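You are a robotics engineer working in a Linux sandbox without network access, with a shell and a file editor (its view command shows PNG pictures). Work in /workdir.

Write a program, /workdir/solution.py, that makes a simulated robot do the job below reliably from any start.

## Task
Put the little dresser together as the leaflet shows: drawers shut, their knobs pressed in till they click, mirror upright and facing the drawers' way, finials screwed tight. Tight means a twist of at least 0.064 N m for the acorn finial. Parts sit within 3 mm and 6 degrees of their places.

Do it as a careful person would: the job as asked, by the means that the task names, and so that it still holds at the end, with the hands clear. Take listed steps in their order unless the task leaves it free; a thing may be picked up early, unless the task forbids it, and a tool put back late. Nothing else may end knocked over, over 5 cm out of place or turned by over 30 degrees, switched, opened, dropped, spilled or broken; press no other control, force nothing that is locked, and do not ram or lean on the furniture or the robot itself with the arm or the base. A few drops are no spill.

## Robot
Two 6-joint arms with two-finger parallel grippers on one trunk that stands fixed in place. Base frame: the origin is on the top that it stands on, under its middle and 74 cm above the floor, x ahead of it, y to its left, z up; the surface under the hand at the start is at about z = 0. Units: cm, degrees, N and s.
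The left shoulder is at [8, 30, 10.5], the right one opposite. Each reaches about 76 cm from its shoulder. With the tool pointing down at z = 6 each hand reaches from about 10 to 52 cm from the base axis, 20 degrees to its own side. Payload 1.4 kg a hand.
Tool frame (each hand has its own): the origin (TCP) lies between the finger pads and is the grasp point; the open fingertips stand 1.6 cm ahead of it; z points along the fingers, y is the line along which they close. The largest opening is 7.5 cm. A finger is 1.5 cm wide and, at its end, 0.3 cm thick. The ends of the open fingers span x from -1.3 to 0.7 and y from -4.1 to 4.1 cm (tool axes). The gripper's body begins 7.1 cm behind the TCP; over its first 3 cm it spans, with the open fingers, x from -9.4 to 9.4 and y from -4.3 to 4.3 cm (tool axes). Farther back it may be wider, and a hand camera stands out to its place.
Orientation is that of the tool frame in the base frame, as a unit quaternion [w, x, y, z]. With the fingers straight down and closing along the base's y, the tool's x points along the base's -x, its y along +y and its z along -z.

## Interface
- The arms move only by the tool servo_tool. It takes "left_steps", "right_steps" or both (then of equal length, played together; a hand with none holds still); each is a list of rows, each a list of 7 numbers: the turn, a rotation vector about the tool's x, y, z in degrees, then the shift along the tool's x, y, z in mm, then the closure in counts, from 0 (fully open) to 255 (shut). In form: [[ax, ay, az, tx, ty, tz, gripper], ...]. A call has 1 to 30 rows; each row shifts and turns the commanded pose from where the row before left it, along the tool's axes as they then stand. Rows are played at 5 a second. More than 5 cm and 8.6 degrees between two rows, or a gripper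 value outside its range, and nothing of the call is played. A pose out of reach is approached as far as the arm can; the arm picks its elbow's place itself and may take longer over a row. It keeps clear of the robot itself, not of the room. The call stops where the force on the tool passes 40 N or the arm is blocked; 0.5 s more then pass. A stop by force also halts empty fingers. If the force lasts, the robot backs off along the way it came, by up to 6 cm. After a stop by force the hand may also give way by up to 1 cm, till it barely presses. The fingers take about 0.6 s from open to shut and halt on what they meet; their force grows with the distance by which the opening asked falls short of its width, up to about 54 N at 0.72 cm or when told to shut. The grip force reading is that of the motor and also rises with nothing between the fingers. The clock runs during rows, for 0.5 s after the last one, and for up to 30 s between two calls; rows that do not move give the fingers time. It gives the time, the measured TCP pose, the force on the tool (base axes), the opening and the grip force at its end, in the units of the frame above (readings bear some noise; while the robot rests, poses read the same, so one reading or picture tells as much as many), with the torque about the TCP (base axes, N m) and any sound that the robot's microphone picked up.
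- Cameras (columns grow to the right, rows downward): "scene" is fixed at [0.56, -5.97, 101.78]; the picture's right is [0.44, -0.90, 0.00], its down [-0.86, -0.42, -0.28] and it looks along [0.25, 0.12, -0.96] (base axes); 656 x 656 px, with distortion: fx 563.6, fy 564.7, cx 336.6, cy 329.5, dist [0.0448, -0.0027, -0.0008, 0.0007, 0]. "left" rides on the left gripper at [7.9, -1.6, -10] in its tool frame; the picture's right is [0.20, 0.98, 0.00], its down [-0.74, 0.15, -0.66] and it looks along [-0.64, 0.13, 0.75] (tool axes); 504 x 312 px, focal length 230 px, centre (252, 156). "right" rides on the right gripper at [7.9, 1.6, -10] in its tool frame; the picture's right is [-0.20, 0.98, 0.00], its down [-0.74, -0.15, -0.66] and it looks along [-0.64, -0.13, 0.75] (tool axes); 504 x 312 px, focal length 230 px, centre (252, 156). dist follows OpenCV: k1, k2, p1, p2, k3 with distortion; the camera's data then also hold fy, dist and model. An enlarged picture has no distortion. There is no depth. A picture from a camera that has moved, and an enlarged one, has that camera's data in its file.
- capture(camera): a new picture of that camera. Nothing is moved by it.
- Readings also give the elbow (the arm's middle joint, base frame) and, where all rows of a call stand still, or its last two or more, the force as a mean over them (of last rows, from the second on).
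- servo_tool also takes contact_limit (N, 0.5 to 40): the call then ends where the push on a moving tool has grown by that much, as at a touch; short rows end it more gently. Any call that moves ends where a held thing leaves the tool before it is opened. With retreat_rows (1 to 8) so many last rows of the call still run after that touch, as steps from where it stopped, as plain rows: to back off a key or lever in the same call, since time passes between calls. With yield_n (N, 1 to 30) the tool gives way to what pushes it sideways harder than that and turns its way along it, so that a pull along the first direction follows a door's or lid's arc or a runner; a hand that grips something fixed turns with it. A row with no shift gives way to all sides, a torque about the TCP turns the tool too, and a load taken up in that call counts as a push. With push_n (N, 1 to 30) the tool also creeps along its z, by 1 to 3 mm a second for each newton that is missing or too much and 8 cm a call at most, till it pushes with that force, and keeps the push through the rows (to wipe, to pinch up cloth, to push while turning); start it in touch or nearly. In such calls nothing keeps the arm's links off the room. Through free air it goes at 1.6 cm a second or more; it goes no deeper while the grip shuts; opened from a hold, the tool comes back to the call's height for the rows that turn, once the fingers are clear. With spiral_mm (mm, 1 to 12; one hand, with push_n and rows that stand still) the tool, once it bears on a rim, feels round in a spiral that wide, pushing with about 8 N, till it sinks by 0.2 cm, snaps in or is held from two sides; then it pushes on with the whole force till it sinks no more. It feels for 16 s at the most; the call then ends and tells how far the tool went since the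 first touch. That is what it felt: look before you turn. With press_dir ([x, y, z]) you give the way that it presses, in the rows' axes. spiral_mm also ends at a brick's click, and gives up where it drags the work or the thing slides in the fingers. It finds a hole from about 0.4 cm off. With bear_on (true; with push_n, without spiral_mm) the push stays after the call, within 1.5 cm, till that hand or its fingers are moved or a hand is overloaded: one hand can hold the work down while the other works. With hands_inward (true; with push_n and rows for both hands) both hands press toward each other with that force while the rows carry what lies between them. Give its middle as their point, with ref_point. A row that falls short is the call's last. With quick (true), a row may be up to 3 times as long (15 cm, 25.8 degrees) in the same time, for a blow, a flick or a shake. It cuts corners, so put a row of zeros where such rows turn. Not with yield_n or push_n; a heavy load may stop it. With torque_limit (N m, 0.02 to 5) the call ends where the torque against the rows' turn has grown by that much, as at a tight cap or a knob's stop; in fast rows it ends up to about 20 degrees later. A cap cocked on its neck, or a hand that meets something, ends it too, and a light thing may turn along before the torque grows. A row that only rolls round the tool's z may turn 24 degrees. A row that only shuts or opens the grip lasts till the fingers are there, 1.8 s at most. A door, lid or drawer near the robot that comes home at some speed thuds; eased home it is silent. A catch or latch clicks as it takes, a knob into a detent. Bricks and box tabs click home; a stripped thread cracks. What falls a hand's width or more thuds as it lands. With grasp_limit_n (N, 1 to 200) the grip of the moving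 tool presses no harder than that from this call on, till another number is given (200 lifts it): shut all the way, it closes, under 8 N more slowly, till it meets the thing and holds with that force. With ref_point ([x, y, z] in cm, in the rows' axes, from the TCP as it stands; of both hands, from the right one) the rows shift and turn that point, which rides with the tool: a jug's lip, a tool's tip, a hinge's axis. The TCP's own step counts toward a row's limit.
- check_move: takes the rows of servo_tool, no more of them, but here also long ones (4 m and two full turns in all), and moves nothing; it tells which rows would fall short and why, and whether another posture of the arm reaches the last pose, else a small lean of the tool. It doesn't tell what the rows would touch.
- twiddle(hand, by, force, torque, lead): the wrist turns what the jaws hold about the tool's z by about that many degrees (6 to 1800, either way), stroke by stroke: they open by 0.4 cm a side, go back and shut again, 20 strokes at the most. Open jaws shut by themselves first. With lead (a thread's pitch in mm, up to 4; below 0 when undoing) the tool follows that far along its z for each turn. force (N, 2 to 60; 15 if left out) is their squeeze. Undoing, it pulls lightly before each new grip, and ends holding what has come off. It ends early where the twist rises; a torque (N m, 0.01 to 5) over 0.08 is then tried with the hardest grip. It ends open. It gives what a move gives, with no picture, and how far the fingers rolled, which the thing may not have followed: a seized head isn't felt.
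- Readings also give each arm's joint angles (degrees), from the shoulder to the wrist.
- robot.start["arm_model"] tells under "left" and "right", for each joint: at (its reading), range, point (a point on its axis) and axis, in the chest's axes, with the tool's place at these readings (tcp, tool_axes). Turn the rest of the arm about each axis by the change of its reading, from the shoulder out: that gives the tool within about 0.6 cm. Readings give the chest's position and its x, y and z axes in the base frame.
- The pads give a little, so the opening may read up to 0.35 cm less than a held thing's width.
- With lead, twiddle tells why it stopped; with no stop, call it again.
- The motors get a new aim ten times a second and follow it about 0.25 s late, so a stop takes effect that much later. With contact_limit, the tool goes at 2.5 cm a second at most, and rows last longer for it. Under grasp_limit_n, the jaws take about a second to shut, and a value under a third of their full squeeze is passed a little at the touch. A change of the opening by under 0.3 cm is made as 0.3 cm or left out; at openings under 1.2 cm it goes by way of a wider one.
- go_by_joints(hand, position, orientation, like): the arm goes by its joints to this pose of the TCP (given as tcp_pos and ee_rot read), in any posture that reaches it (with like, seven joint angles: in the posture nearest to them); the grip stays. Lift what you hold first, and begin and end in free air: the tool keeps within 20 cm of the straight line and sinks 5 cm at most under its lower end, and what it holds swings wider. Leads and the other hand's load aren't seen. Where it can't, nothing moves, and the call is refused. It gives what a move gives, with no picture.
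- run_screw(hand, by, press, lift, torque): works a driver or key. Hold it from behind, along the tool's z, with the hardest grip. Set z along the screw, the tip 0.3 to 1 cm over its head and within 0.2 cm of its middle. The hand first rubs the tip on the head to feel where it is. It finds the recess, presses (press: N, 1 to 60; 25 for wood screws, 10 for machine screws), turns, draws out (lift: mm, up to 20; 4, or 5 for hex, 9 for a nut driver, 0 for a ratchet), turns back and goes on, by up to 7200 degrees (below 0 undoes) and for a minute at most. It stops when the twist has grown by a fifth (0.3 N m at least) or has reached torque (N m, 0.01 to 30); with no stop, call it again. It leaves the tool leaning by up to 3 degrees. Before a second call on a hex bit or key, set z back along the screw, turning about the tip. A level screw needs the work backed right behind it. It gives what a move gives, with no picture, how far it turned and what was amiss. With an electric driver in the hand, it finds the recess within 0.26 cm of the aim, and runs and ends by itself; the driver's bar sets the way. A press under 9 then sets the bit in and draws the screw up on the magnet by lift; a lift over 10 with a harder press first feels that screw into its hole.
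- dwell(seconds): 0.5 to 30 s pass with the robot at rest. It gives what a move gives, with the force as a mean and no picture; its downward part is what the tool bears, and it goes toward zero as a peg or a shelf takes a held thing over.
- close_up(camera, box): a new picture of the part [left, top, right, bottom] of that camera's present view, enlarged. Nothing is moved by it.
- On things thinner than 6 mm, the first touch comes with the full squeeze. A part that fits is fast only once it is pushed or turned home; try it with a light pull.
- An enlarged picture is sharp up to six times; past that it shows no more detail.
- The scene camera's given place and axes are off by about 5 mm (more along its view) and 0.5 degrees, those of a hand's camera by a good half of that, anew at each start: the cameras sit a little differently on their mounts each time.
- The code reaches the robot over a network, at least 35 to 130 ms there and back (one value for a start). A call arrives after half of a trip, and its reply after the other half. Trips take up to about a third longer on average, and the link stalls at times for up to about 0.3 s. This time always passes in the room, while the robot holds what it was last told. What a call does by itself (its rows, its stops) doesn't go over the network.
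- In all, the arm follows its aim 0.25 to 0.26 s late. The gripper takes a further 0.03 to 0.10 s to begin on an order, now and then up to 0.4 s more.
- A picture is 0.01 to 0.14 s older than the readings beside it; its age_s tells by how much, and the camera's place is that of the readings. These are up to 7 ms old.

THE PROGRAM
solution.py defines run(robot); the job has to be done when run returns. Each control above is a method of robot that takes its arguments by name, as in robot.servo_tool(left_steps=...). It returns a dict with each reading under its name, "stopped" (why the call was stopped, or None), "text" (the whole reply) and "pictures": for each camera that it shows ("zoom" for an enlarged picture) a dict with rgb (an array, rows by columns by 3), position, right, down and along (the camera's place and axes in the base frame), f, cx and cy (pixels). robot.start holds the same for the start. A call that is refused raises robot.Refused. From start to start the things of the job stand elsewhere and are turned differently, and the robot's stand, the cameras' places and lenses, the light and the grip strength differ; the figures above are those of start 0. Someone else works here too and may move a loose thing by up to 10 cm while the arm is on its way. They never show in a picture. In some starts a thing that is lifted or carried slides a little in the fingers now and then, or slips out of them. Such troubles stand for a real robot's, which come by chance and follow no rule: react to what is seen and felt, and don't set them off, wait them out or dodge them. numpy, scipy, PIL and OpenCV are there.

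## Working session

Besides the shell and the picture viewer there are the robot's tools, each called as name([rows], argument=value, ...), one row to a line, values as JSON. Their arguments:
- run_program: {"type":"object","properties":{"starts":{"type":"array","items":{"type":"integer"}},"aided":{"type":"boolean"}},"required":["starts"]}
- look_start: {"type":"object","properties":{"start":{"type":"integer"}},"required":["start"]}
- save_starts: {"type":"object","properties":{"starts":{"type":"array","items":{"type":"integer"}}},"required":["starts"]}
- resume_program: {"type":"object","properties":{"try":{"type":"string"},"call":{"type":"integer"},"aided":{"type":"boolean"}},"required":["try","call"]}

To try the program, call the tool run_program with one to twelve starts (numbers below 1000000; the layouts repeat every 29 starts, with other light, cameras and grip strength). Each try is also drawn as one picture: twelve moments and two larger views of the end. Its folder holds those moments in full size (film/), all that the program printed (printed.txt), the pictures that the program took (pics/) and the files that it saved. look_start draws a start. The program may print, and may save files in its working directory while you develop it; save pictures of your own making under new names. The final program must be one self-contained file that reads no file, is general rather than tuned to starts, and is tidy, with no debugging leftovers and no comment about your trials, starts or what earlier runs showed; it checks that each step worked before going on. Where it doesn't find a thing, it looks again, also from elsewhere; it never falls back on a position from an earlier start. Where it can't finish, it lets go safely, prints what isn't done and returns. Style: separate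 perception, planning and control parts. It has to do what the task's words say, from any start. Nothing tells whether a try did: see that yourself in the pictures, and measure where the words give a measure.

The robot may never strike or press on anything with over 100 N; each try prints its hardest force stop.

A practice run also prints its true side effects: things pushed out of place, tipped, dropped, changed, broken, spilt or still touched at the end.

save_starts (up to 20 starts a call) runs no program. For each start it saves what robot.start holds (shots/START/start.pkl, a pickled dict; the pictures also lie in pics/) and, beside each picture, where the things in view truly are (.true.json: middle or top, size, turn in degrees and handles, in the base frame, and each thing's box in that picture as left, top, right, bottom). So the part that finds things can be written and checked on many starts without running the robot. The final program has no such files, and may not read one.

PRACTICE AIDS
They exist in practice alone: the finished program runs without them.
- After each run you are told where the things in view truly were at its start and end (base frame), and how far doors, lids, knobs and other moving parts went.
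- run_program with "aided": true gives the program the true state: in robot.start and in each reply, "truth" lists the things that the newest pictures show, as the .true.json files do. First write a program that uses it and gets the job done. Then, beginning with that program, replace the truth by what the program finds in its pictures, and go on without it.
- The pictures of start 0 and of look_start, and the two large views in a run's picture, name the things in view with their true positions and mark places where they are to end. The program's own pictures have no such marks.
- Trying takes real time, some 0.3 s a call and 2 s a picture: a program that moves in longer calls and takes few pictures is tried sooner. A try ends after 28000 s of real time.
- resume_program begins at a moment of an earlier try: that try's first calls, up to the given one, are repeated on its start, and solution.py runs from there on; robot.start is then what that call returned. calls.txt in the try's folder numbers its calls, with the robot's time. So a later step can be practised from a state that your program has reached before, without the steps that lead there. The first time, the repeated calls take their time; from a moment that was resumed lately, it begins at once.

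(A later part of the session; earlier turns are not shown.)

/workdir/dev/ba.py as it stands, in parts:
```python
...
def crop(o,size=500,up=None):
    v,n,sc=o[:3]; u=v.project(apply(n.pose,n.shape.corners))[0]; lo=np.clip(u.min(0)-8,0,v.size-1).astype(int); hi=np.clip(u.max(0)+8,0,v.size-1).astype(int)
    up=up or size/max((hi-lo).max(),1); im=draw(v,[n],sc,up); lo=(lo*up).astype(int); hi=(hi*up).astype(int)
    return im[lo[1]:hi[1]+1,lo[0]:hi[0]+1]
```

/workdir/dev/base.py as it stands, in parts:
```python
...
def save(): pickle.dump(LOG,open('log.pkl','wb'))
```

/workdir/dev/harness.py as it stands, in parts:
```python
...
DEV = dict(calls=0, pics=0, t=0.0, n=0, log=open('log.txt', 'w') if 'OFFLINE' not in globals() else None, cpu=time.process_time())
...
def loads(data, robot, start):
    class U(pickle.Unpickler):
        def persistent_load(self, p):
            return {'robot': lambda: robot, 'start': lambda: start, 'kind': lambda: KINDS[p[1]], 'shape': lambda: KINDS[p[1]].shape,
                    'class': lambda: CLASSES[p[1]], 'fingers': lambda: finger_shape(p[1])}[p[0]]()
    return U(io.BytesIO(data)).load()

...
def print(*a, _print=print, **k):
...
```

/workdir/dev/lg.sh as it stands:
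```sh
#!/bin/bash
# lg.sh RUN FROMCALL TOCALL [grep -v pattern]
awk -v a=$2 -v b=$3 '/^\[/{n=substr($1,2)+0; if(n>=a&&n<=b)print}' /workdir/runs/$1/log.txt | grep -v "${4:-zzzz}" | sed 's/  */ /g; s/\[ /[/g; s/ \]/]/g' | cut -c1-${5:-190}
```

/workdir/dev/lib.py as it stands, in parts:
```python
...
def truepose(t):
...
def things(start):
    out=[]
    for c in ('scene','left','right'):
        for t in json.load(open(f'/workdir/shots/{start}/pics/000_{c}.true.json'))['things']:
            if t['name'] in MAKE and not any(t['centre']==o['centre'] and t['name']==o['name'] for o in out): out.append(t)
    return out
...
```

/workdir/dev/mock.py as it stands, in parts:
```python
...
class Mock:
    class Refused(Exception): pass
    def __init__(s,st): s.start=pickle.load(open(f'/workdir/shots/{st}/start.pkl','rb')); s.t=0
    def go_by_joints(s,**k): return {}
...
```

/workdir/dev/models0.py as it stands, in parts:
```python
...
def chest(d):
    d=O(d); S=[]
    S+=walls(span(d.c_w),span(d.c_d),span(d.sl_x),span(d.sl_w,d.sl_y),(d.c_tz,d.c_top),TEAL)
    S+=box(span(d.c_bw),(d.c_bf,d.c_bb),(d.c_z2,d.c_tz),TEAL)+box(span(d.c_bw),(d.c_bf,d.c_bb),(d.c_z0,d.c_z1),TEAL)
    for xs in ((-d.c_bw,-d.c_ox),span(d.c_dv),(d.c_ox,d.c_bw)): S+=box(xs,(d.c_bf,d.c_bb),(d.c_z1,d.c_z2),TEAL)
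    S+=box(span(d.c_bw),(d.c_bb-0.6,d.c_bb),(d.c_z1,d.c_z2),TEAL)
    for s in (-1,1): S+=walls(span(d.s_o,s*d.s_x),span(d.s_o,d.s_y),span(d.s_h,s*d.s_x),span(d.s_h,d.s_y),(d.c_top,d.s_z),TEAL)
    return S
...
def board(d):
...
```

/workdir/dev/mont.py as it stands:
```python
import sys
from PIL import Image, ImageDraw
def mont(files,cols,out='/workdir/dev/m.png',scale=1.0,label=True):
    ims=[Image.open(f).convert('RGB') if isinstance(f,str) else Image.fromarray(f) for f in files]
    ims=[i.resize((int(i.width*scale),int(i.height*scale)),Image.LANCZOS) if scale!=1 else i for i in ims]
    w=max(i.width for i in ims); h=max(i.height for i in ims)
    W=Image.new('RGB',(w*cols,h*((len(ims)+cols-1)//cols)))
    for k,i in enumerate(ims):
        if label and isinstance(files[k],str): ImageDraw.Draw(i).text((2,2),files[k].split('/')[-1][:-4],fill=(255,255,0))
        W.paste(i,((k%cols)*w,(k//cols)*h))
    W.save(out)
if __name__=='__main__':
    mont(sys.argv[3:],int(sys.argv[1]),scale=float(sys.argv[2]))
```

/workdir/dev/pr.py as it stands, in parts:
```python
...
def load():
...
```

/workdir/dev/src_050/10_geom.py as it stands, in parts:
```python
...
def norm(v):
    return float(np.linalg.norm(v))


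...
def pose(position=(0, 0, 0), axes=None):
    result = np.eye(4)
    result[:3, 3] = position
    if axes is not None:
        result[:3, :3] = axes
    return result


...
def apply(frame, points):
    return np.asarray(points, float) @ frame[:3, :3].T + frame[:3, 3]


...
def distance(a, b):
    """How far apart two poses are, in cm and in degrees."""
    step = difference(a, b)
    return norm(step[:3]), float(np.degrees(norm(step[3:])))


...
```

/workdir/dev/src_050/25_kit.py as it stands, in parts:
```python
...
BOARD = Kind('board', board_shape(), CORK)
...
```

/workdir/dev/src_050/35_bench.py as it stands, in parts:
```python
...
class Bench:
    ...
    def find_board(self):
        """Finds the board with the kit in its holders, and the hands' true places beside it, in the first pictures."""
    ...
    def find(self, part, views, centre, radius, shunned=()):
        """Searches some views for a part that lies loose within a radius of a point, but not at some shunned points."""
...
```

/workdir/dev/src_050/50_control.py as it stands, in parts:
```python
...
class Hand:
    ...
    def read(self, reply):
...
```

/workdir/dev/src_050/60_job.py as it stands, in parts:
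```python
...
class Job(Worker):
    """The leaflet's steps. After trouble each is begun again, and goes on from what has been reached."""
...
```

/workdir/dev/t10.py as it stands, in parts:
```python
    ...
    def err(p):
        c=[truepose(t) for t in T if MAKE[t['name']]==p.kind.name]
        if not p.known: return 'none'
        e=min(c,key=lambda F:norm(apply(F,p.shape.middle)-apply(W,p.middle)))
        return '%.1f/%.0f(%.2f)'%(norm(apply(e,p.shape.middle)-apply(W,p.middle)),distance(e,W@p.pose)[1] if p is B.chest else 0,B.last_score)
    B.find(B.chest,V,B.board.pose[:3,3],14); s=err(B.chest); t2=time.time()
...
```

View /workdir/dev/m.png

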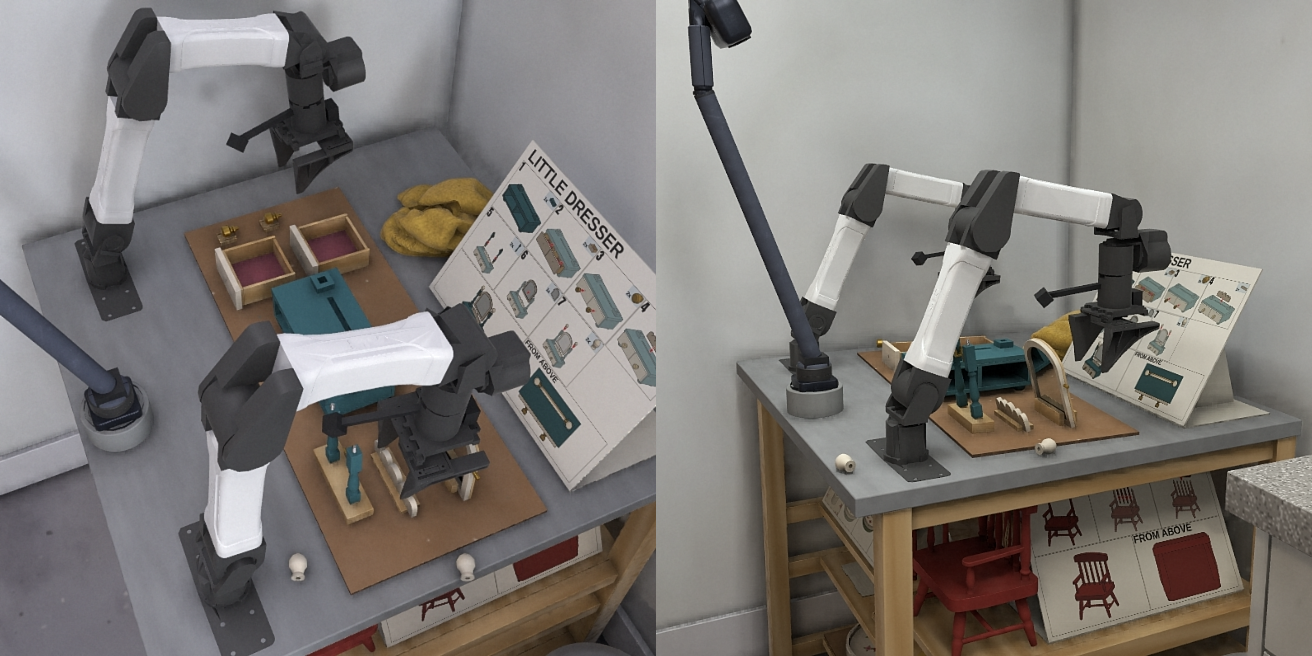

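```bash
cd /workdir; python3 - <<'EOF'
import pickle,numpy as np,glob
np.set_printoptions(precision=1,suppress=True,linewidth=200)
for s in range(29):
    st=pickle.load(open(f'shots/{s}/start.pkl','rb')); p=st['pictures']['scene']
    print(s,np.array(p['position']),np.array(p['along']).round(2).tolist(),round(p['f']),p['rgb'].shape[:2],round(st['pictures']['left']['f']),st['pictures']['left']['rgb'].shape[:2])
EOF
du -sh shots runs
```

```text
0 [  0.6  -6.  101.8] [0.25, 0.12, -0.96] 564 (656, 656) 230 (312, 504)
1 [  2.1 -13.3 101.2] [0.25, 0.19, -0.95] 574 (656, 656) 230 (312, 504)
2 [  9.1  -6.5 103.3] [0.16, 0.11, -0.98] 564 (656, 656) 230 (312, 504)
3 [  0.6  -5.6 102.1] [0.32, 0.09, -0.94] 591 (656, 656) 230 (312, 504)
4 [-15.9  16.2 134.1] [0.33, -0.11, -0.94] 885 (656, 656) 230 (312, 504)
5 [ -1.  -66.3 118.3] [0.26, 0.5, -0.83] 885 (656, 656) 230 (312, 504)
6 [ -0.2  -5.2 102.6] [0.25, 0.14, -0.96] 601 (656, 656) 230 (312, 504)
7 [-12.7 -69.5 112.2] [0.29, 0.55, -0.78] 885 (656, 656) 230 (312, 504)
8 [ -0.5  -7.3 102.3] [0.27, 0.14, -0.95] 563 (656, 656) 230 (312, 504)
9 [ 11.2  -2.6 104.5] [0.17, 0.09, -0.98] 550 (656, 656) 230 (312, 504)
10 [-22.7 -88.2  93.2] [0.4, 0.65, -0.64] 885 (656, 656) 230 (312, 504)
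11 [  5.9 -27.  101.7] [0.26, 0.28, -0.92] 545 (656, 656) 230 (312, 504)
12 [  0.2 -17.7 101.2] [0.24, 0.23, -0.94] 651 (656, 656) 230 (312, 504)
13 [  3.5 -10.6 102.8] [0.23, 0.17, -0.96] 566 (656, 656) 230 (312, 504)
14 [  0.9 -13.3 103.3] [0.25, 0.22, -0.94] 621 (656, 656) 230 (312, 504)
15 [ -9.4  22.9 135.4] [0.27, -0.15, -0.95] 885 (656, 656) 230 (312, 504)
16 [  2.2 -13.1 103.9] [0.23, 0.18, -0.96] 559 (656, 656) 230 (312, 504)
17 [-24.  -48.2  75.5] [0.55, 0.49, -0.67] 590 (656, 656) 230 (312, 504)
18 [ -0.2 -12.1 102.1] [0.26, 0.21, -0.94] 618 (656, 656) 230 (312, 504)
19 [  -4.7 -116.6   40.5] [0.33, 0.91, -0.23] 885 (656, 656) 230 (312, 504)
20 [ -48.9 -104.3  114.8] [0.47, 0.64, -0.61] 885 (656, 656) 230 (312, 504)
21 [-8.9  0.1 62.8] [0.53, 0.01, -0.85] 305 (656, 656) 230 (312, 504)
22 [  0.5 -79.2 112.5] [0.26, 0.57, -0.78] 885 (656, 656) 230 (312, 504)
23 [  6.8 -16.8 103.6] [0.2, 0.22, -0.95] 570 (656, 656) 230 (312, 504)
24 [ -40.  -151.8   47.9] [0.43, 0.87, -0.22] 885 (656, 656) 230 (312, 504)
25 [ 11.2 -56.9  84.3] [0.25, 0.56, -0.79] 660 (656, 656) 230 (312, 504)
26 [  1.   -6.2 102.9] [0.32, 0.09, -0.94] 569 (656, 656) 230 (312, 504)
27 [-27.7 -81.6 151.8] [0.32, 0.47, -0.82] 885 (656, 656) 230 (312, 504)
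28 [ -4.5  -7.2 100.5] [0.31, 0.13, -0.94] 574 (656, 656) 230 (312, 504)
92M	shots
16G	runs
```

save_starts(starts=[53,82,111,51,80,29,30,31,32,33,34,35,36,37,38,39,40,41,42,43])

```text
shots/53: start.pkl, pics/000_scene.true.json, pics/000_right.true.json, pics/000_left.true.json
shots/82: start.pkl, pics/000_scene.true.json, pics/000_right.true.json, pics/000_left.true.json
shots/111: start.pkl, pics/000_scene.true.json, pics/000_right.true.json, pics/000_left.true.json
shots/51: start.pkl, pics/000_scene.true.json, pics/000_right.true.json, pics/000_left.true.json
shots/80: start.pkl, pics/000_scene.true.json, pics/000_right.true.json, pics/000_left.true.json
shots/29: start.pkl, pics/000_scene.true.json, pics/000_right.true.json, pics/000_left.true.json
shots/30: start.pkl, pics/000_scene.true.json, pics/000_right.true.json, pics/000_left.true.json
shots/31: start.pkl, pics/000_scene.true.json, pics/000_right.true.json, pics/000_left.true.json
shots/32: start.pkl, pics/000_scene.true.json, pics/000_right.true.json, pics/000_left.true.json
shots/33: start.pkl, pics/000_scene.true.json, pics/000_right.true.json, pics/000_left.true.json
shots/34: start.pkl, pics/000_scene.true.json, pics/000_right.true.json, pics/000_left.true.json
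shots/35: start.pkl, pics/000_scene.true.json, pics/000_right.true.json, pics/000_left.true.json
shots/36: start.pkl, pics/000_scene.true.json, pics/000_right.true.json, pics/000_left.true.json
shots/37: start.pkl, pics/000_scene.true.json, pics/000_right.true.json, pics/000_left.true.json
shots/38: start.pkl, pics/000_scene.true.json, pics/000_right.true.json, pics/000_left.true.json
shots/39: start.pkl, pics/000_scene.true.json, pics/000_right.true.json, pics/000_left.true.json
shots/40: start.pkl, pics/000_scene.true.json, pics/000_right.true.json, pics/000_left.true.json
shots/41: start.pkl, pics/000_scene.true.json, pics/000_right.true.json, pics/000_left.true.json
shots/42: start.pkl, pics/000_scene.true.json, pics/000_right.true.json, pics/000_left.true.json
shots/43: start.pkl, pics/000_scene.true.json, pics/000_right.true.json, pics/000_left.true.json
```

```bash
cd /workdir/dev; python3 - <<'EOF'
from lib import *
np.set_printoptions(precision=1,suppress=True,linewidth=200)
for s in [24,53,82,111,22,51,80]+list(range(29,44)):
    st=pickle.load(open(f'/workdir/shots/{s}/start.pkl','rb')); p=st['pictures']['scene']; T=things(s)
    g=lambda n:[t['centre'][:2]+[t['yaw']] for t in T if n in t['name']]
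    print(s,s%29,np.array(p['position']),round(p['f']),g('board'),g('chest'),g('finial'),g('knob') if s%29==24 else '')
print()
for s in range(15):
    T=things(s); g=lambda n:[t['centre'][:2]+[t['yaw']] for t in T if n in t['name']]; print(s,g('board'),g('chest'),g('finial'))
EOF
```

```text
24 24 [ -40.  -151.8   47.9] 885 [[32.4, 0.2, -94.0]] [[29.5, -1.8, 0.0]] [[-4.2, -31.3, 13.0], [26.4, -38.0, 103.0]] [[27.7, 41.8, 77.0], [35.1, 26.5, 89.0]]
53 24 [-47.8 -82.5 148. ] 885 [[32.4, 0.2, -94.0]] [[29.5, -1.8, 0.0]] [[-4.2, -31.3, 13.0], [26.4, -38.0, 103.0]] [[27.7, 41.8, 77.0], [35.1, 26.5, 89.0]]
82 24 [-9.7 -0.4 62.1] 315 [[32.4, 0.2, -94.0]] [[29.5, -1.8, 0.0]] [[-4.2, -31.3, 13.0], [26.4, -38.0, 103.0]] [[27.7, 41.8, 77.0], [35.1, 26.5, 89.0]]
111 24 [-25.7 -70.  115.2] 845 [[32.4, 0.2, -94.0]] [[29.5, -1.8, 0.0]] [[-4.2, -31.3, 13.0], [26.4, -38.0, 103.0]] [[27.7, 41.8, 77.0], [35.1, 26.5, 89.0]]
22 22 [  0.5 -79.2 112.5] 885 [[35.7, -2.2, -90.0]] [[33.8, -2.2, -90.0]] [[15.6, -32.1, 158.0], [36.0, -41.1, 157.0]] 
51 22 [-9.2 -0.6 62.5] 247 [[35.7, -2.2, -90.0]] [[33.8, -2.2, -90.0]] [[15.6, -32.1, 158.0], [36.0, -41.1, 157.0]] 
80 22 [  1.    6.8 100.2] 726 [[35.7, -2.2, -90.0]] [[33.8, -2.2, -90.0]] [[15.6, -32.1, 158.0], [36.0, -41.1, 157.0]] 
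29 0 [-7.7 -7.7 98.6] 570 [[28.7, 3.8, -90.0]] [[26.8, 3.8, -90.0]] [[16.5, -26.1, 158.0], [29.7, -29.8, 124.0]] 
30 1 [  6.5  -3.6 103.8] 579 [[30.6, 4.1, -90.0]] [[27.3, 4.7, -117.0]] [[15.8, -25.8, 169.0], [24.4, -21.4, 123.0]] 
31 2 [  4.   -3.6 102.2] 591 [[30.0, 2.5, -90.0]] [[28.9, -2.8, -177.0]] [[17.0, -25.3, -67.0], [30.5, -20.1, 165.0]] 
32 3 [ -68.1 -146.7  141. ] 885 [[35.4, 0.9, -89.0]] [[34.1, 4.4, 170.0]] [[23.6, -29.0, 20.0], [20.6, -37.9, -124.0]] 
33 4 [ -1.4   8.1 102.8] 639 [[30.4, 6.2, -91.0]] [[31.2, 11.9, 180.0]] [[16.3, -20.8, 59.0], [19.2, -34.2, -41.0]] 
34 5 [ -1.    0.2 100. ] 643 [[34.5, -0.4, -92.0]] [[31.2, 1.8, -84.0]] [[17.8, -29.3, -119.0], [30.7, -37.2, -106.0]] 
35 6 [  0.5  12.1 102.5] 724 [[30.0, 5.5, -90.0]] [[31.1, 4.0, 142.0]] [[13.6, -23.3, -158.0], [27.0, -32.9, -87.0]] 
36 7 [ -19.8 -126.4  109.2] 885 [[30.0, 5.5, -90.0]] [[26.4, 2.3, 90.0]] [[28.7, -33.7, -53.0]] 
37 8 [-7.5 -7.1 99.8] 571 [[30.0, 5.5, -90.0]] [[26.1, 4.6, 178.0]] [[11.9, -18.6, -174.0], [27.2, -30.8, -103.0]] 
38 9 [-8.1  0.6 63.8] 321 [[32.5, 5.0, -93.0]] [[32.8, 7.7, 179.0]] [[21.8, -23.7, 170.0], [31.4, -8.1, 115.0]] 
39 10 [-8.6 -0.  63.1] 237 [[31.8, 1.1, -91.0]] [[31.5, -0.4, 152.0]] [[20.3, -30.8, 89.0], [24.4, -39.0, -95.0]] 
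40 11 [ -37.1 -157.7  150. ] 885 [[33.5, 2.1, -85.0]] [[31.7, 1.9, -85.0]] [[21.8, -22.6, 131.0], [35.1, -37.5, -5.0]] 
41 12 [ -27.5 -125.1  104.7] 885 [[30.0, 2.1, -91.0]] [[26.4, 3.4, 88.0]] [[14.3, -27.8, -151.0], [23.5, -24.2, -158.0]] 
42 13 [ -2.6  -8.3 101.1] 566 [[30.7, 6.1, -91.0]] [[30.6, 7.6, -144.0]] [[13.7, -21.2, -34.0], [23.9, -32.9, -109.0]] 
43 14 [ -4.3  -6.6 102.6] 568 [[30.0, 5.5, -90.0]] [[26.4, 10.9, -168.0]] [[11.7, -28.8, 162.0], [30.8, -7.2, 72.0]] 

0 [[28.7, 3.8, -90.0]] [[26.8, 3.8, -90.0]] [[16.5, -26.1, 158.0], [29.7, -29.8, 124.0]]
1 [[30.6, 4.1, -90.0]] [[27.3, 4.7, -117.0]] [[15.8, -25.8, 169.0], [24.4, -21.4, 123.0]]
2 [[30.0, 2.5, -90.0]] [[28.9, -2.8, -177.0]] [[17.0, -25.3, -67.0], [30.5, -20.1, 165.0]]
3 [[35.4, 0.9, -89.0]] [[34.1, 4.4, 170.0]] [[23.6, -29.0, 20.0], [20.6, -37.9, -124.0]]
4 [[30.4, 6.2, -91.0]] [[31.2, 11.9, 180.0]] [[16.3, -20.8, 59.0], [19.2, -34.2, -41.0]]
5 [[34.5, -0.4, -92.0]] [[31.2, 1.8, -84.0]] [[17.8, -29.3, -119.0], [30.7, -37.2, -106.0]]
6 [[30.0, 5.5, -90.0]] [[31.1, 4.0, 142.0]] [[13.6, -23.3, -158.0], [27.0, -32.9, -87.0]]
7 [[30.0, 5.5, -90.0]] [[26.4, 2.3, 90.0]] [[12.6, -18.4, -35.0], [28.7, -33.7, -53.0]]
8 [[30.0, 5.5, -90.0]] [[26.1, 4.6, 178.0]] [[11.9, -18.6, -174.0], [27.2, -30.8, -103.0]]
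9 [[32.5, 5.0, -93.0]] [[32.8, 7.7, 179.0]] [[21.8, -23.7, 170.0], [31.4, -8.1, 115.0]]
10 [[31.8, 1.1, -91.0]] [[31.5, -0.4, 152.0]] [[20.3, -30.8, 89.0], [24.4, -39.0, -95.0]]
11 [[33.5, 2.1, -85.0]] [[31.7, 1.9, -85.0]] [[21.8, -22.6, 131.0], [35.1, -37.5, -5.0]]
12 [[30.0, 2.1, -91.0]] [[26.4, 3.4, 88.0]] [[14.3, -27.8, -151.0], [23.5, -24.2, -158.0]]
13 [[30.7, 6.1, -91.0]] [[30.6, 7.6, -144.0]] [[13.7, -21.2, -34.0], [23.9, -32.9, -109.0]]
14 [[30.0, 5.5, -90.0]] [[26.4, 10.9, -168.0]] [[11.7, -28.8, 162.0], [30.8, -7.2, 72.0]]
```

```bash
cd /workdir; dev/lg.sh 050_start24 0 53 'glide' 330 | cut -c1-330 | head -75
```

```text
[0 0s] == survey
[0 0s] measure 1 drawer ev 0.00/0 mv 0.00/0.0 ABSENT drawer ev 0.88/320 mv 0.23/0.1 rail ev 0.00/0 mv 0.00/0.0 ABSENT post ev 0.00/0 mv 0.00/0.0 ABSENT post ev 0.00/0 mv 0.00/0.0 ABSENT mirror ev 0.00/0 mv 0.00/0.0 ABSENT hands 1.61/1.4 0.00/0.0 cpu 0.1
[0 0s] measure 1 drawer ev 0.00/0 mv 0.00/0.0 ABSENT drawer ev 0.00/0 mv 0.00/0.0 ABSENT rail ev 0.00/0 mv 0.00/0.0 ABSENT post ev 0.00/0 mv 0.00/0.0 ABSENT post ev 0.00/0 mv 0.00/0.0 ABSENT mirror ev 0.30/232 mv 0.03/3.0 hands 0.00/0.0 1.59/2.9 cpu 0.1
[0 0s] find chest False 0.42 [0. 0. 4.9] cpu 1.4
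[1 8s] travel left to [27.56 30. 19.4] q [0. -28. 22. -24. 0. 0.] left [0.17 0.24 -0.05 0.19 -0.17 -0.09] cpu 0.0
[1 8s] near limit right [0.1 24.8 -22. -3. 1.7 1.3]
[2 13s] travel right to [27.48 -30. 19.64] q [0. -28. 22. -24. 0. 0.] left [-0.11 0.18 0.57 -0.43 0.2 -0.05] cpu 0.1
[6 13s] measure 4 hands 0.11/0.3 0.41/1.6 cpu 0.1
[6 13s] find chest False 0.42 [0. 0. 4.9] cpu 4.6
[7 22s] travel left to [22.07 -2.08 15.09] q [-41. 11. 10. -32. -40. 58.] left [0.24 0.1 -0.54 0.96 -0.6 -0.33] cpu 0.0
[8 22s] measure 1 hands 0.60/0.9 0.00/0.0 cpu 0.0
[8 22s] find chest True 0.88 [27.84 -0.88 5.5] cpu 0.5
[9 28s] travel right to [20.1 -5.4 25.23] q [40. -29. 24. -31. 20. -106.] left [0.21 0.28 -0.77 0.65 0.24 0.] cpu 0.0
[10 28s] measure 1 chest ev 0.16/168 mv 0.27/0.1 hands 0.00/0.0 4.12/6.3 cpu 0.1
[11 32s] travel left to [27.13 30.12 19.22] q [0. -28. 22. -24. 0. 0.] left [-0.44 -0.01 0.08 -1.05 0.35 0.49] cpu 0.0
[12 38s] travel right to [27.38 -29.96 18.99] q [0. -28. 22. -24. 0. 0.] left [0.4 -0.69 -0.01 -0.64 -0.61 -0.1] cpu 0.0
[16 38s] measure 4 hands 0.27/0.5 0.21/0.8 cpu 0.4
[16 38s] find finial True 0.76 [24.48 -41.29 1.15] cpu 11.3
[17 55s] travel right to [24.95 -42.82 7.16] q [-53. 19. 16. -11. 18. -34.] left [-0.35 0.4 0.16 0.25 0.15 0.01] cpu 0.0
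[18 55s] measure 1 finial ev 0.00/0 mv 0.00/0.0 ABSENT hands 0.00/0.0 0.41/0.8 cpu 0.1
[18 55s] find finial True 0.67 [24.96 -37.04 1.18] cpu 0.2
[19 55s] orient finial 0.57 [25.28 -37.27 1.7] [-0.07 -0. 1.] was [0.97 0.22 -0.08]
[20 60s] travel right to [24.67 -44.97 5.76] q [-67. 19. 25. -11. 27. -84.] left [-0.06 -0.34 -0.15 0.59 0.17 0.11] cpu 0.0
[21 60s] measure 1 finial ev 0.00/0 mv 0.00/0.0 ABSENT hands 0.00/0.0 1.43/6.1 cpu 0.2
[21 60s] find finial True 0.81 [24.51 -37.25 1.21] cpu 0.2
[22 60s] orient finial 0.83 [24.57 -37.22 1.14] [0.97 0.23 -0.01] was [0.94 0.34 -0.09]
[22 60s] measure 2 finial ev 0.84/134 mv 0.12/0.5 hands 0.00/0.0 0.09/0.4 cpu 0.2
[24 70s] travel right to [27.18 -29.99 19.01] q [0. -28. 22. -24. 0. 0.] left [0.11 0.14 -0.5 -0.52 -0.07 0.14] cpu 0.0
[28 70s] measure 4 hands 0.11/0.1 0.20/0.9 cpu 0.4
[28 70s] find finial True 0.79 [24.57 -40.62 1.15] cpu 10.9
[29 88s] travel right to [25.15 -42.22 7.26] q [-52. 19. 17. -11. 18. -34.] left [-0.28 0.29 0.54 -0.01 0.11 0.06] cpu 0.0
[30 88s] measure 1 finial ev 0.00/0 mv 0.00/0.0 ABSENT hands 0.00/0.0 0.08/0.7 cpu 0.1
[30 88s] find finial False 0.58 [24.57 -40.62 1.15] cpu 0.1
[31 92s] travel right to [24.79 -44.23 5.76] q [-66. 18. 26. -11. 27. -84.] left [0.14 -0.47 -0.26 0.43 0.1 -0.25] cpu 0.0
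[32 92s] measure 1 finial ev 0.00/0 mv 0.00/0.0 ABSENT hands 0.00/0.0 0.15/0.6 cpu 0.1
[32 92s] find finial False 0.58 [24.57 -40.62 1.15] cpu 0.1
[32 92s] near limit left [-64.5 60.4 -75.1 -22.9 -19.7 108.3]
[33 98s] travel left to [23.02 -27.64 18.72] q [-64. 47. -51. -33. -19. 107.] left [-0.01 -10.24 19.69 -14.16 0.49 1.46] cpu 0.0
[34 98s] measure 1 finial ev 0.00/0 mv 0.00/0.0 ABSENT hands 1.36/0.9 0.00/0.0 cpu 0.2
[34 98s] find finial False 0.58 [24.57 -40.62 1.15] cpu 0.1
[34 98s] TROUBLE survey: cannot convert float NaN to integer < survey locate search spot inspect watch travel follow paced
[34 98s] Traceback (most recent call last):
[34 98s] near limit left [-64.2 59.6 -73.6 -23.6 -18.8 107.5]
[42 101s] measure 4 hands 0.26/0.5 0.20/0.4 cpu 0.4
[42 101s] review che 0.22/415 dra 0.39/131 dra 0.14/36 kno 0.00/0 kno 0.00/0 rai 0.33/147 pos 0.43/575 pos 0.41/603 mir 0.18/129 fin 0.47/68 fin 0.20/70 MISSING ['chest', 'drawer', 'drawer', 'rail', 'post', 'mirror', 'finial'] cpu 1.4
[42 101s] TROUBLE survey: the left arm found no free way < recover review locate search rest travel
[42 101s] near limit left [-64.1 60.2 -76.3 -22.9 -18.7 107.5]
[50 132s] measure 4 hands 0.06/0.1 0.02/0.1 cpu 0.1
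[50 132s] review dra 0.30/173 dra 0.30/140 kno 0.00/0 kno 0.00/0 rai 0.33/147 pos 0.39/560 pos 0.35/609 mir 0.29/257 fin 0.45/68 fin 0.21/69 MISSING ['drawer', 'drawer', 'rail', 'post', 'post', 'mirror', 'finial'] cpu 0.9
[51 132s] measure 1 drawer ev 0.00/0 mv 0.00/0.0 ABSENT hands 0.00/0.0 0.00/0.0 cpu 0.1
[51 132s] find drawer False 0.42 [24.96 18.66 2.83] cpu 0.1
[52 132s] measure 1 drawer ev 0.00/0 mv 0.00/0.0 ABSENT hands 0.00/0.0 0.00/0.0 cpu 0.1
[52 132s] find drawer False 0.42 [24.96 18.66 2.83] cpu 0.1
[52 132s] TROUBLE survey: the left arm found no free way < recover review locate search rest travel
[52 132s] near limit left [-64. 60.3 -76.4 -22.7 -18.7 107.5]
```

```bash
cd /workdir/dev; cat > s1.py <<'EOF'
from lib import *
class R:
    class Refused(Exception): pass
    def __init__(s,st): s.start=pickle.load(open(f'/workdir/shots/{st}/start.pkl','rb'))
for a in sys.argv[1:]:
    if a.endswith('.py'): exec(open(a).read())
for st in [int(a) for a in sys.argv[1:] if a.isdigit()]:
    job=DEV['job']=Job(R(st)); B=job.bench; T=things(st)+things(st%29); t=time.process_time()
    tr=lambda n:[truepose(t) for t in T if n in t['name']]
    try: views=B.find_board()
    except Trouble as e: print(st,'NO BOARD'); continue
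    out='%d cam %s board %.1f/%.1f'%(st,B.overhead.pose[:3,3].round(),*distance(B.board.pose,tr('board')[0]))
    ok=B.find(B.chest,views,B.board.middle,14); out+=' chest %.2f '%B.last_score+('%.1f/%.0f'%distance(B.chest.pose,tr('chest')[0]) if ok else 'NONE')
    if ok and max(np.array(distance(B.chest.pose,tr('chest')[0]))/(1.5,6))>1: out+=' WRONG'
    if ok and '-f' in sys.argv:
        for f in B.finials:
            ok=B.find(f,views,apply(B.board.pose,(25,-5,0)),24); out+=' fin %.2f '%B.last_score+('%.1f'%min(norm((f.middle-apply(p,f.shape.middle))[:2]) for p in tr('finial')) if ok else 'none')
    print(out,'%.0fs'%(time.process_time()-t),flush=True)
EOF
ls ../shots | sort -n > /tmp/all; (python3 s1.py $(awk 'NR%2' /tmp/all) > /tmp/a.txt 2>&1 & python3 s1.py $(awk 'NR%2==0' /tmp/all) > /tmp/b.txt 2>&1; wait); cat /tmp/a.txt /tmp/b.txt | sort -n | sed 's/  */ /g'
```

```text
0 cam [ 1. -6. 102.] board 0.8/0.1 chest 0.84 0.8/0 9s
1 cam [ 2. -13. 101.] board 0.5/0.8 chest 0.87 0.6/0 9s
2 cam [ 9. -7. 104.] board 0.5/0.3 chest 0.96 0.6/0 9s
3 cam [ 1. -6. 102.] board 0.3/0.2 chest 0.80 0.3/1 9s
4 cam [-16. 16. 134.] board 0.9/0.8 chest 0.83 1.0/1 9s
5 cam [ -1. -66. 118.] board 0.4/0.3 chest 0.78 0.4/0 9s
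6 cam [ -0. -5. 103.] board 0.9/0.3 chest 0.84 0.9/0 9s
7 cam [-13. -70. 112.] board 0.5/0.2 chest 0.79 0.6/1 8s
8 cam [ -0. -7. 103.] board 0.9/0.2 chest 0.91 0.9/0 9s
9 cam [ 11. -3. 105.] board 0.3/0.3 chest 0.89 0.3/1 9s
10 cam [-23. -88. 93.] board 0.6/0.3 chest 0.86 0.7/0 9s
11 cam [ 6. -27. 102.] board 0.6/0.0 chest 0.82 0.6/0 10s
12 cam [ 0. -18. 102.] board 0.7/0.4 chest 0.85 0.7/0 9s
13 cam [ 4. -11. 103.] board 0.3/0.4 chest 0.89 0.3/0 10s
14 cam [ 1. -13. 103.] board 0.3/0.3 chest 0.78 0.4/0 9s
15 cam [ -9. 23. 136.] board 0.8/0.0 chest 0.88 0.7/0 9s
16 cam [ 2. -13. 105.] board 0.2/0.0 chest 0.86 0.1/0 8s
17 cam [-24. -48. 75.] board 0.3/0.6 chest 0.83 0.3/0 9s
18 cam [ -0. -12. 103.] board 0.7/0.3 chest 0.89 0.6/0 10s
19 cam [ -5. -117. 41.] board 1.9/1.0 chest 0.78 1.9/2 WRONG 10s
20 cam [ -49. -104. 115.] board 1.1/0.1 chest 0.82 1.1/0 9s
21 cam [-9. 0. 63.] board 0.5/0.0 chest 0.79 0.5/1 9s
22 cam [ 0. -79. 113.] board 0.4/0.4 chest 0.42 NONE 10s
23 cam [ 7. -17. 104.] board 0.5/0.4 chest 0.86 0.5/0 8s
24 cam [ -40. -152. 48.] board 1.8/0.2 chest 0.42 NONE 9s
25 cam [ 11. -57. 84.] board 0.3/0.6 chest 0.89 0.3/0 12s
26 cam [ 1. -6. 103.] board 0.6/0.2 chest 0.90 0.6/0 12s
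27 cam [-28. -82. 152.] board 1.0/0.7 chest 0.75 1.0/1 8s
28 cam [ -4. -7. 101.] board 1.4/0.0 chest 0.78 1.3/0 8s
29 cam [-8. -8. 98.] board 0.4/0.6 chest 0.81 0.4/1 8s
30 cam [ 7. -4. 104.] board 0.9/0.5 chest 0.88 0.9/0 9s
31 cam [ 4. -4. 103.] board 0.5/0.2 chest 0.91 0.4/0 9s
32 cam [ -68. -147. 141.] board 0.5/0.4 chest 0.42 NONE 10s
33 cam [ -1. 8. 103.] board 0.2/0.4 chest 0.87 0.1/1 10s
34 cam [ -1. 0. 100.] board 0.6/0.1 chest 0.85 0.6/0 11s
35 cam [ 0. 12. 104.] board 0.5/0.5 chest 0.91 0.5/1 9s
36 cam [ -20. -126. 109.] board 2.1/0.5 chest 0.42 NONE 9s
37 cam [-7. -7. 99.] board 0.1/0.0 chest 0.88 0.1/0 9s
38 cam [-8. 1. 64.] board 0.5/0.9 chest 0.87 0.5/1 9s
39 cam [-9. -0. 63.] board 0.5/0.2 chest 0.83 0.5/0 9s
40 cam [ -37. -158. 150.] board 0.9/0.0 chest 0.42 NONE 9s
41 cam [ -28. -125. 105.] board 0.3/0.2 chest 0.74 0.4/0 8s
42 cam [ -3. -8. 101.] board 0.2/0.2 chest 0.88 0.2/0 9s
43 cam [ -4. -7. 103.] board 0.2/0.1 chest 0.86 0.2/0 9s
51 cam [-9. -0. 62.] board 0.6/0.1 chest 0.83 0.5/0 11s
53 cam [-48. -83. 148.] board 1.2/0.5 chest 0.76 1.2/0 10s
80 cam [ 1. 7. 100.] board 0.4/0.6 chest 0.88 0.3/1 12s
82 cam [-10. -0. 62.] board 0.7/0.1 chest 0.78 0.7/0 11s
111 cam [-26. -70. 115.] board 0.4/0.2 chest 0.53 0.5/0 10s
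```

```bash
cd /workdir; python3 - <<'EOF'
from PIL import Image
import json
a=Image.open('shots/82/pics/000_scene.png').convert('RGB').crop((0,200,656,656))
im=Image.new('RGB',(1160,624)); im.paste(a,(0,0)); im.paste(Image.open('shots/24/pics/000_left.png'),(656,0)); im.paste(Image.open('shots/24/pics/000_right.png'),(656,312)); im.save('dev/m.png')
L=[json.loads(l) for l in open('runs/050_start24/truth.txt')]
for l in (L[0],L[len(L)//2],L[-1]): print(l[1],[t for t in l[2] if any(k in t[0] for k in ('mirror','rail','knob','drawer'))and 'top' not in t[0]])
EOF
sed -n 58,75p src/25_kit.py
```

```text
8.4 [['little drawer', [27.0, 21.1, 2.8], -94.0, 88], ['little drawer', [40.4, 20.3, 2.8], -94.0, 88], ['scalloped rail', [28.0, -23.2, 2.4], -94.0, 16], ['mirror post', [20.8, -17.1, 8.3], -94.0, 7], ['mirror post', [20.4, -23.2, 8.3], 86.0, 7], ['arched mirror', [34.2, -23.8, 7.6], -94.0, 19], ['brass drawer knob', [27.7, 41.8, 1.0], 77.0, 90], ['brass drawer knob', [35.1, 26.5, 1.6], 89.0, 90]]
132.0 [['little drawer', [27.0, 21.1, 2.8], -94.0, 88], ['little drawer', [40.4, 20.3, 2.8], -94.0, 88], ['scalloped rail', [28.0, -23.2, 2.4], -94.0, 16], ['mirror post', [20.8, -17.1, 8.3], -94.0, 7], ['mirror post', [20.4, -23.2, 8.3], 86.0, 7], ['arched mirror', [34.2, -23.8, 7.6], -94.0, 19], ['brass drawer knob', [27.7, 41.8, 1.0], 77.0, 90]]
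243.8 [['little drawer', [27.0, 21.1, 2.8], -94.0, 88], ['little drawer', [40.4, 20.3, 2.8], -94.0, 88], ['scalloped rail', [28.0, -23.2, 2.4], -94.0, 16], ['mirror post', [20.8, -17.1, 8.3], -94.0, 7], ['mirror post', [20.4, -23.2, 8.3], 86.0, 7], ['arched mirror', [34.2, -23.8, 7.6], -94.0, 19], ['brass drawer knob', [27.7, 41.8, 1.0], 77.0, 90]]

BOARD_TOP, CHEST_TOP, MIRROR_PINS = 0.6, 7.4, (0, -0.04, 7.78)

# How the kit is laid out in the holders of its board, with the play that each holder leaves (cm, degrees).
KIT = [(DRAWER, shift(-20.5, y, 2.82) @ turn(EX, -1.6) @ shift(y=-4.3), (0.3, 0.3, 0.02), (0.2, 0.1, 1.5)) for y in (-7.1, 6.4)]
KIT += [(KNOB, shift(-31.5, y, 2.39) @ turn(EX, -90), (0.1, 0.02, 0.2), (1.0, 3.0, 0)) for y in (1.0, -7.0)]
KIT += [(RAIL, shift(23.5, -2.5, BOARD_TOP), (0.2, 0.08, 0.02), (3.0, 0.1, 0.7))]
KIT += [(POST, flat(x, -9.5, BOARD_TOP, yaw), (0.1, 0.1, 0.03), (4.0, 4.0, 3.0)) for x, yaw in ((17.5, 0), (24.5, 180))]
KIT += [(MIRROR, shift(23.5, 5.5, BOARD_TOP), (0.2, 0.08, 0.02), (2.0, 0.1, 0.7))]


class Seat:
    """Where a part belongs on another one.

    It goes in along an axis, first touches at the point mouth (both in its own frame) and then has depth to go.
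    Once in by catch, it has surely found the opening. In place, it has some play (cm, degrees) about that point.
    It is offered with a lean (a rotation vector in degrees) and shifted by an offset. Where the half sizes of its end
    are given as corner, the lean makes a corner lead, which is set inside the opening by that offset."""
```

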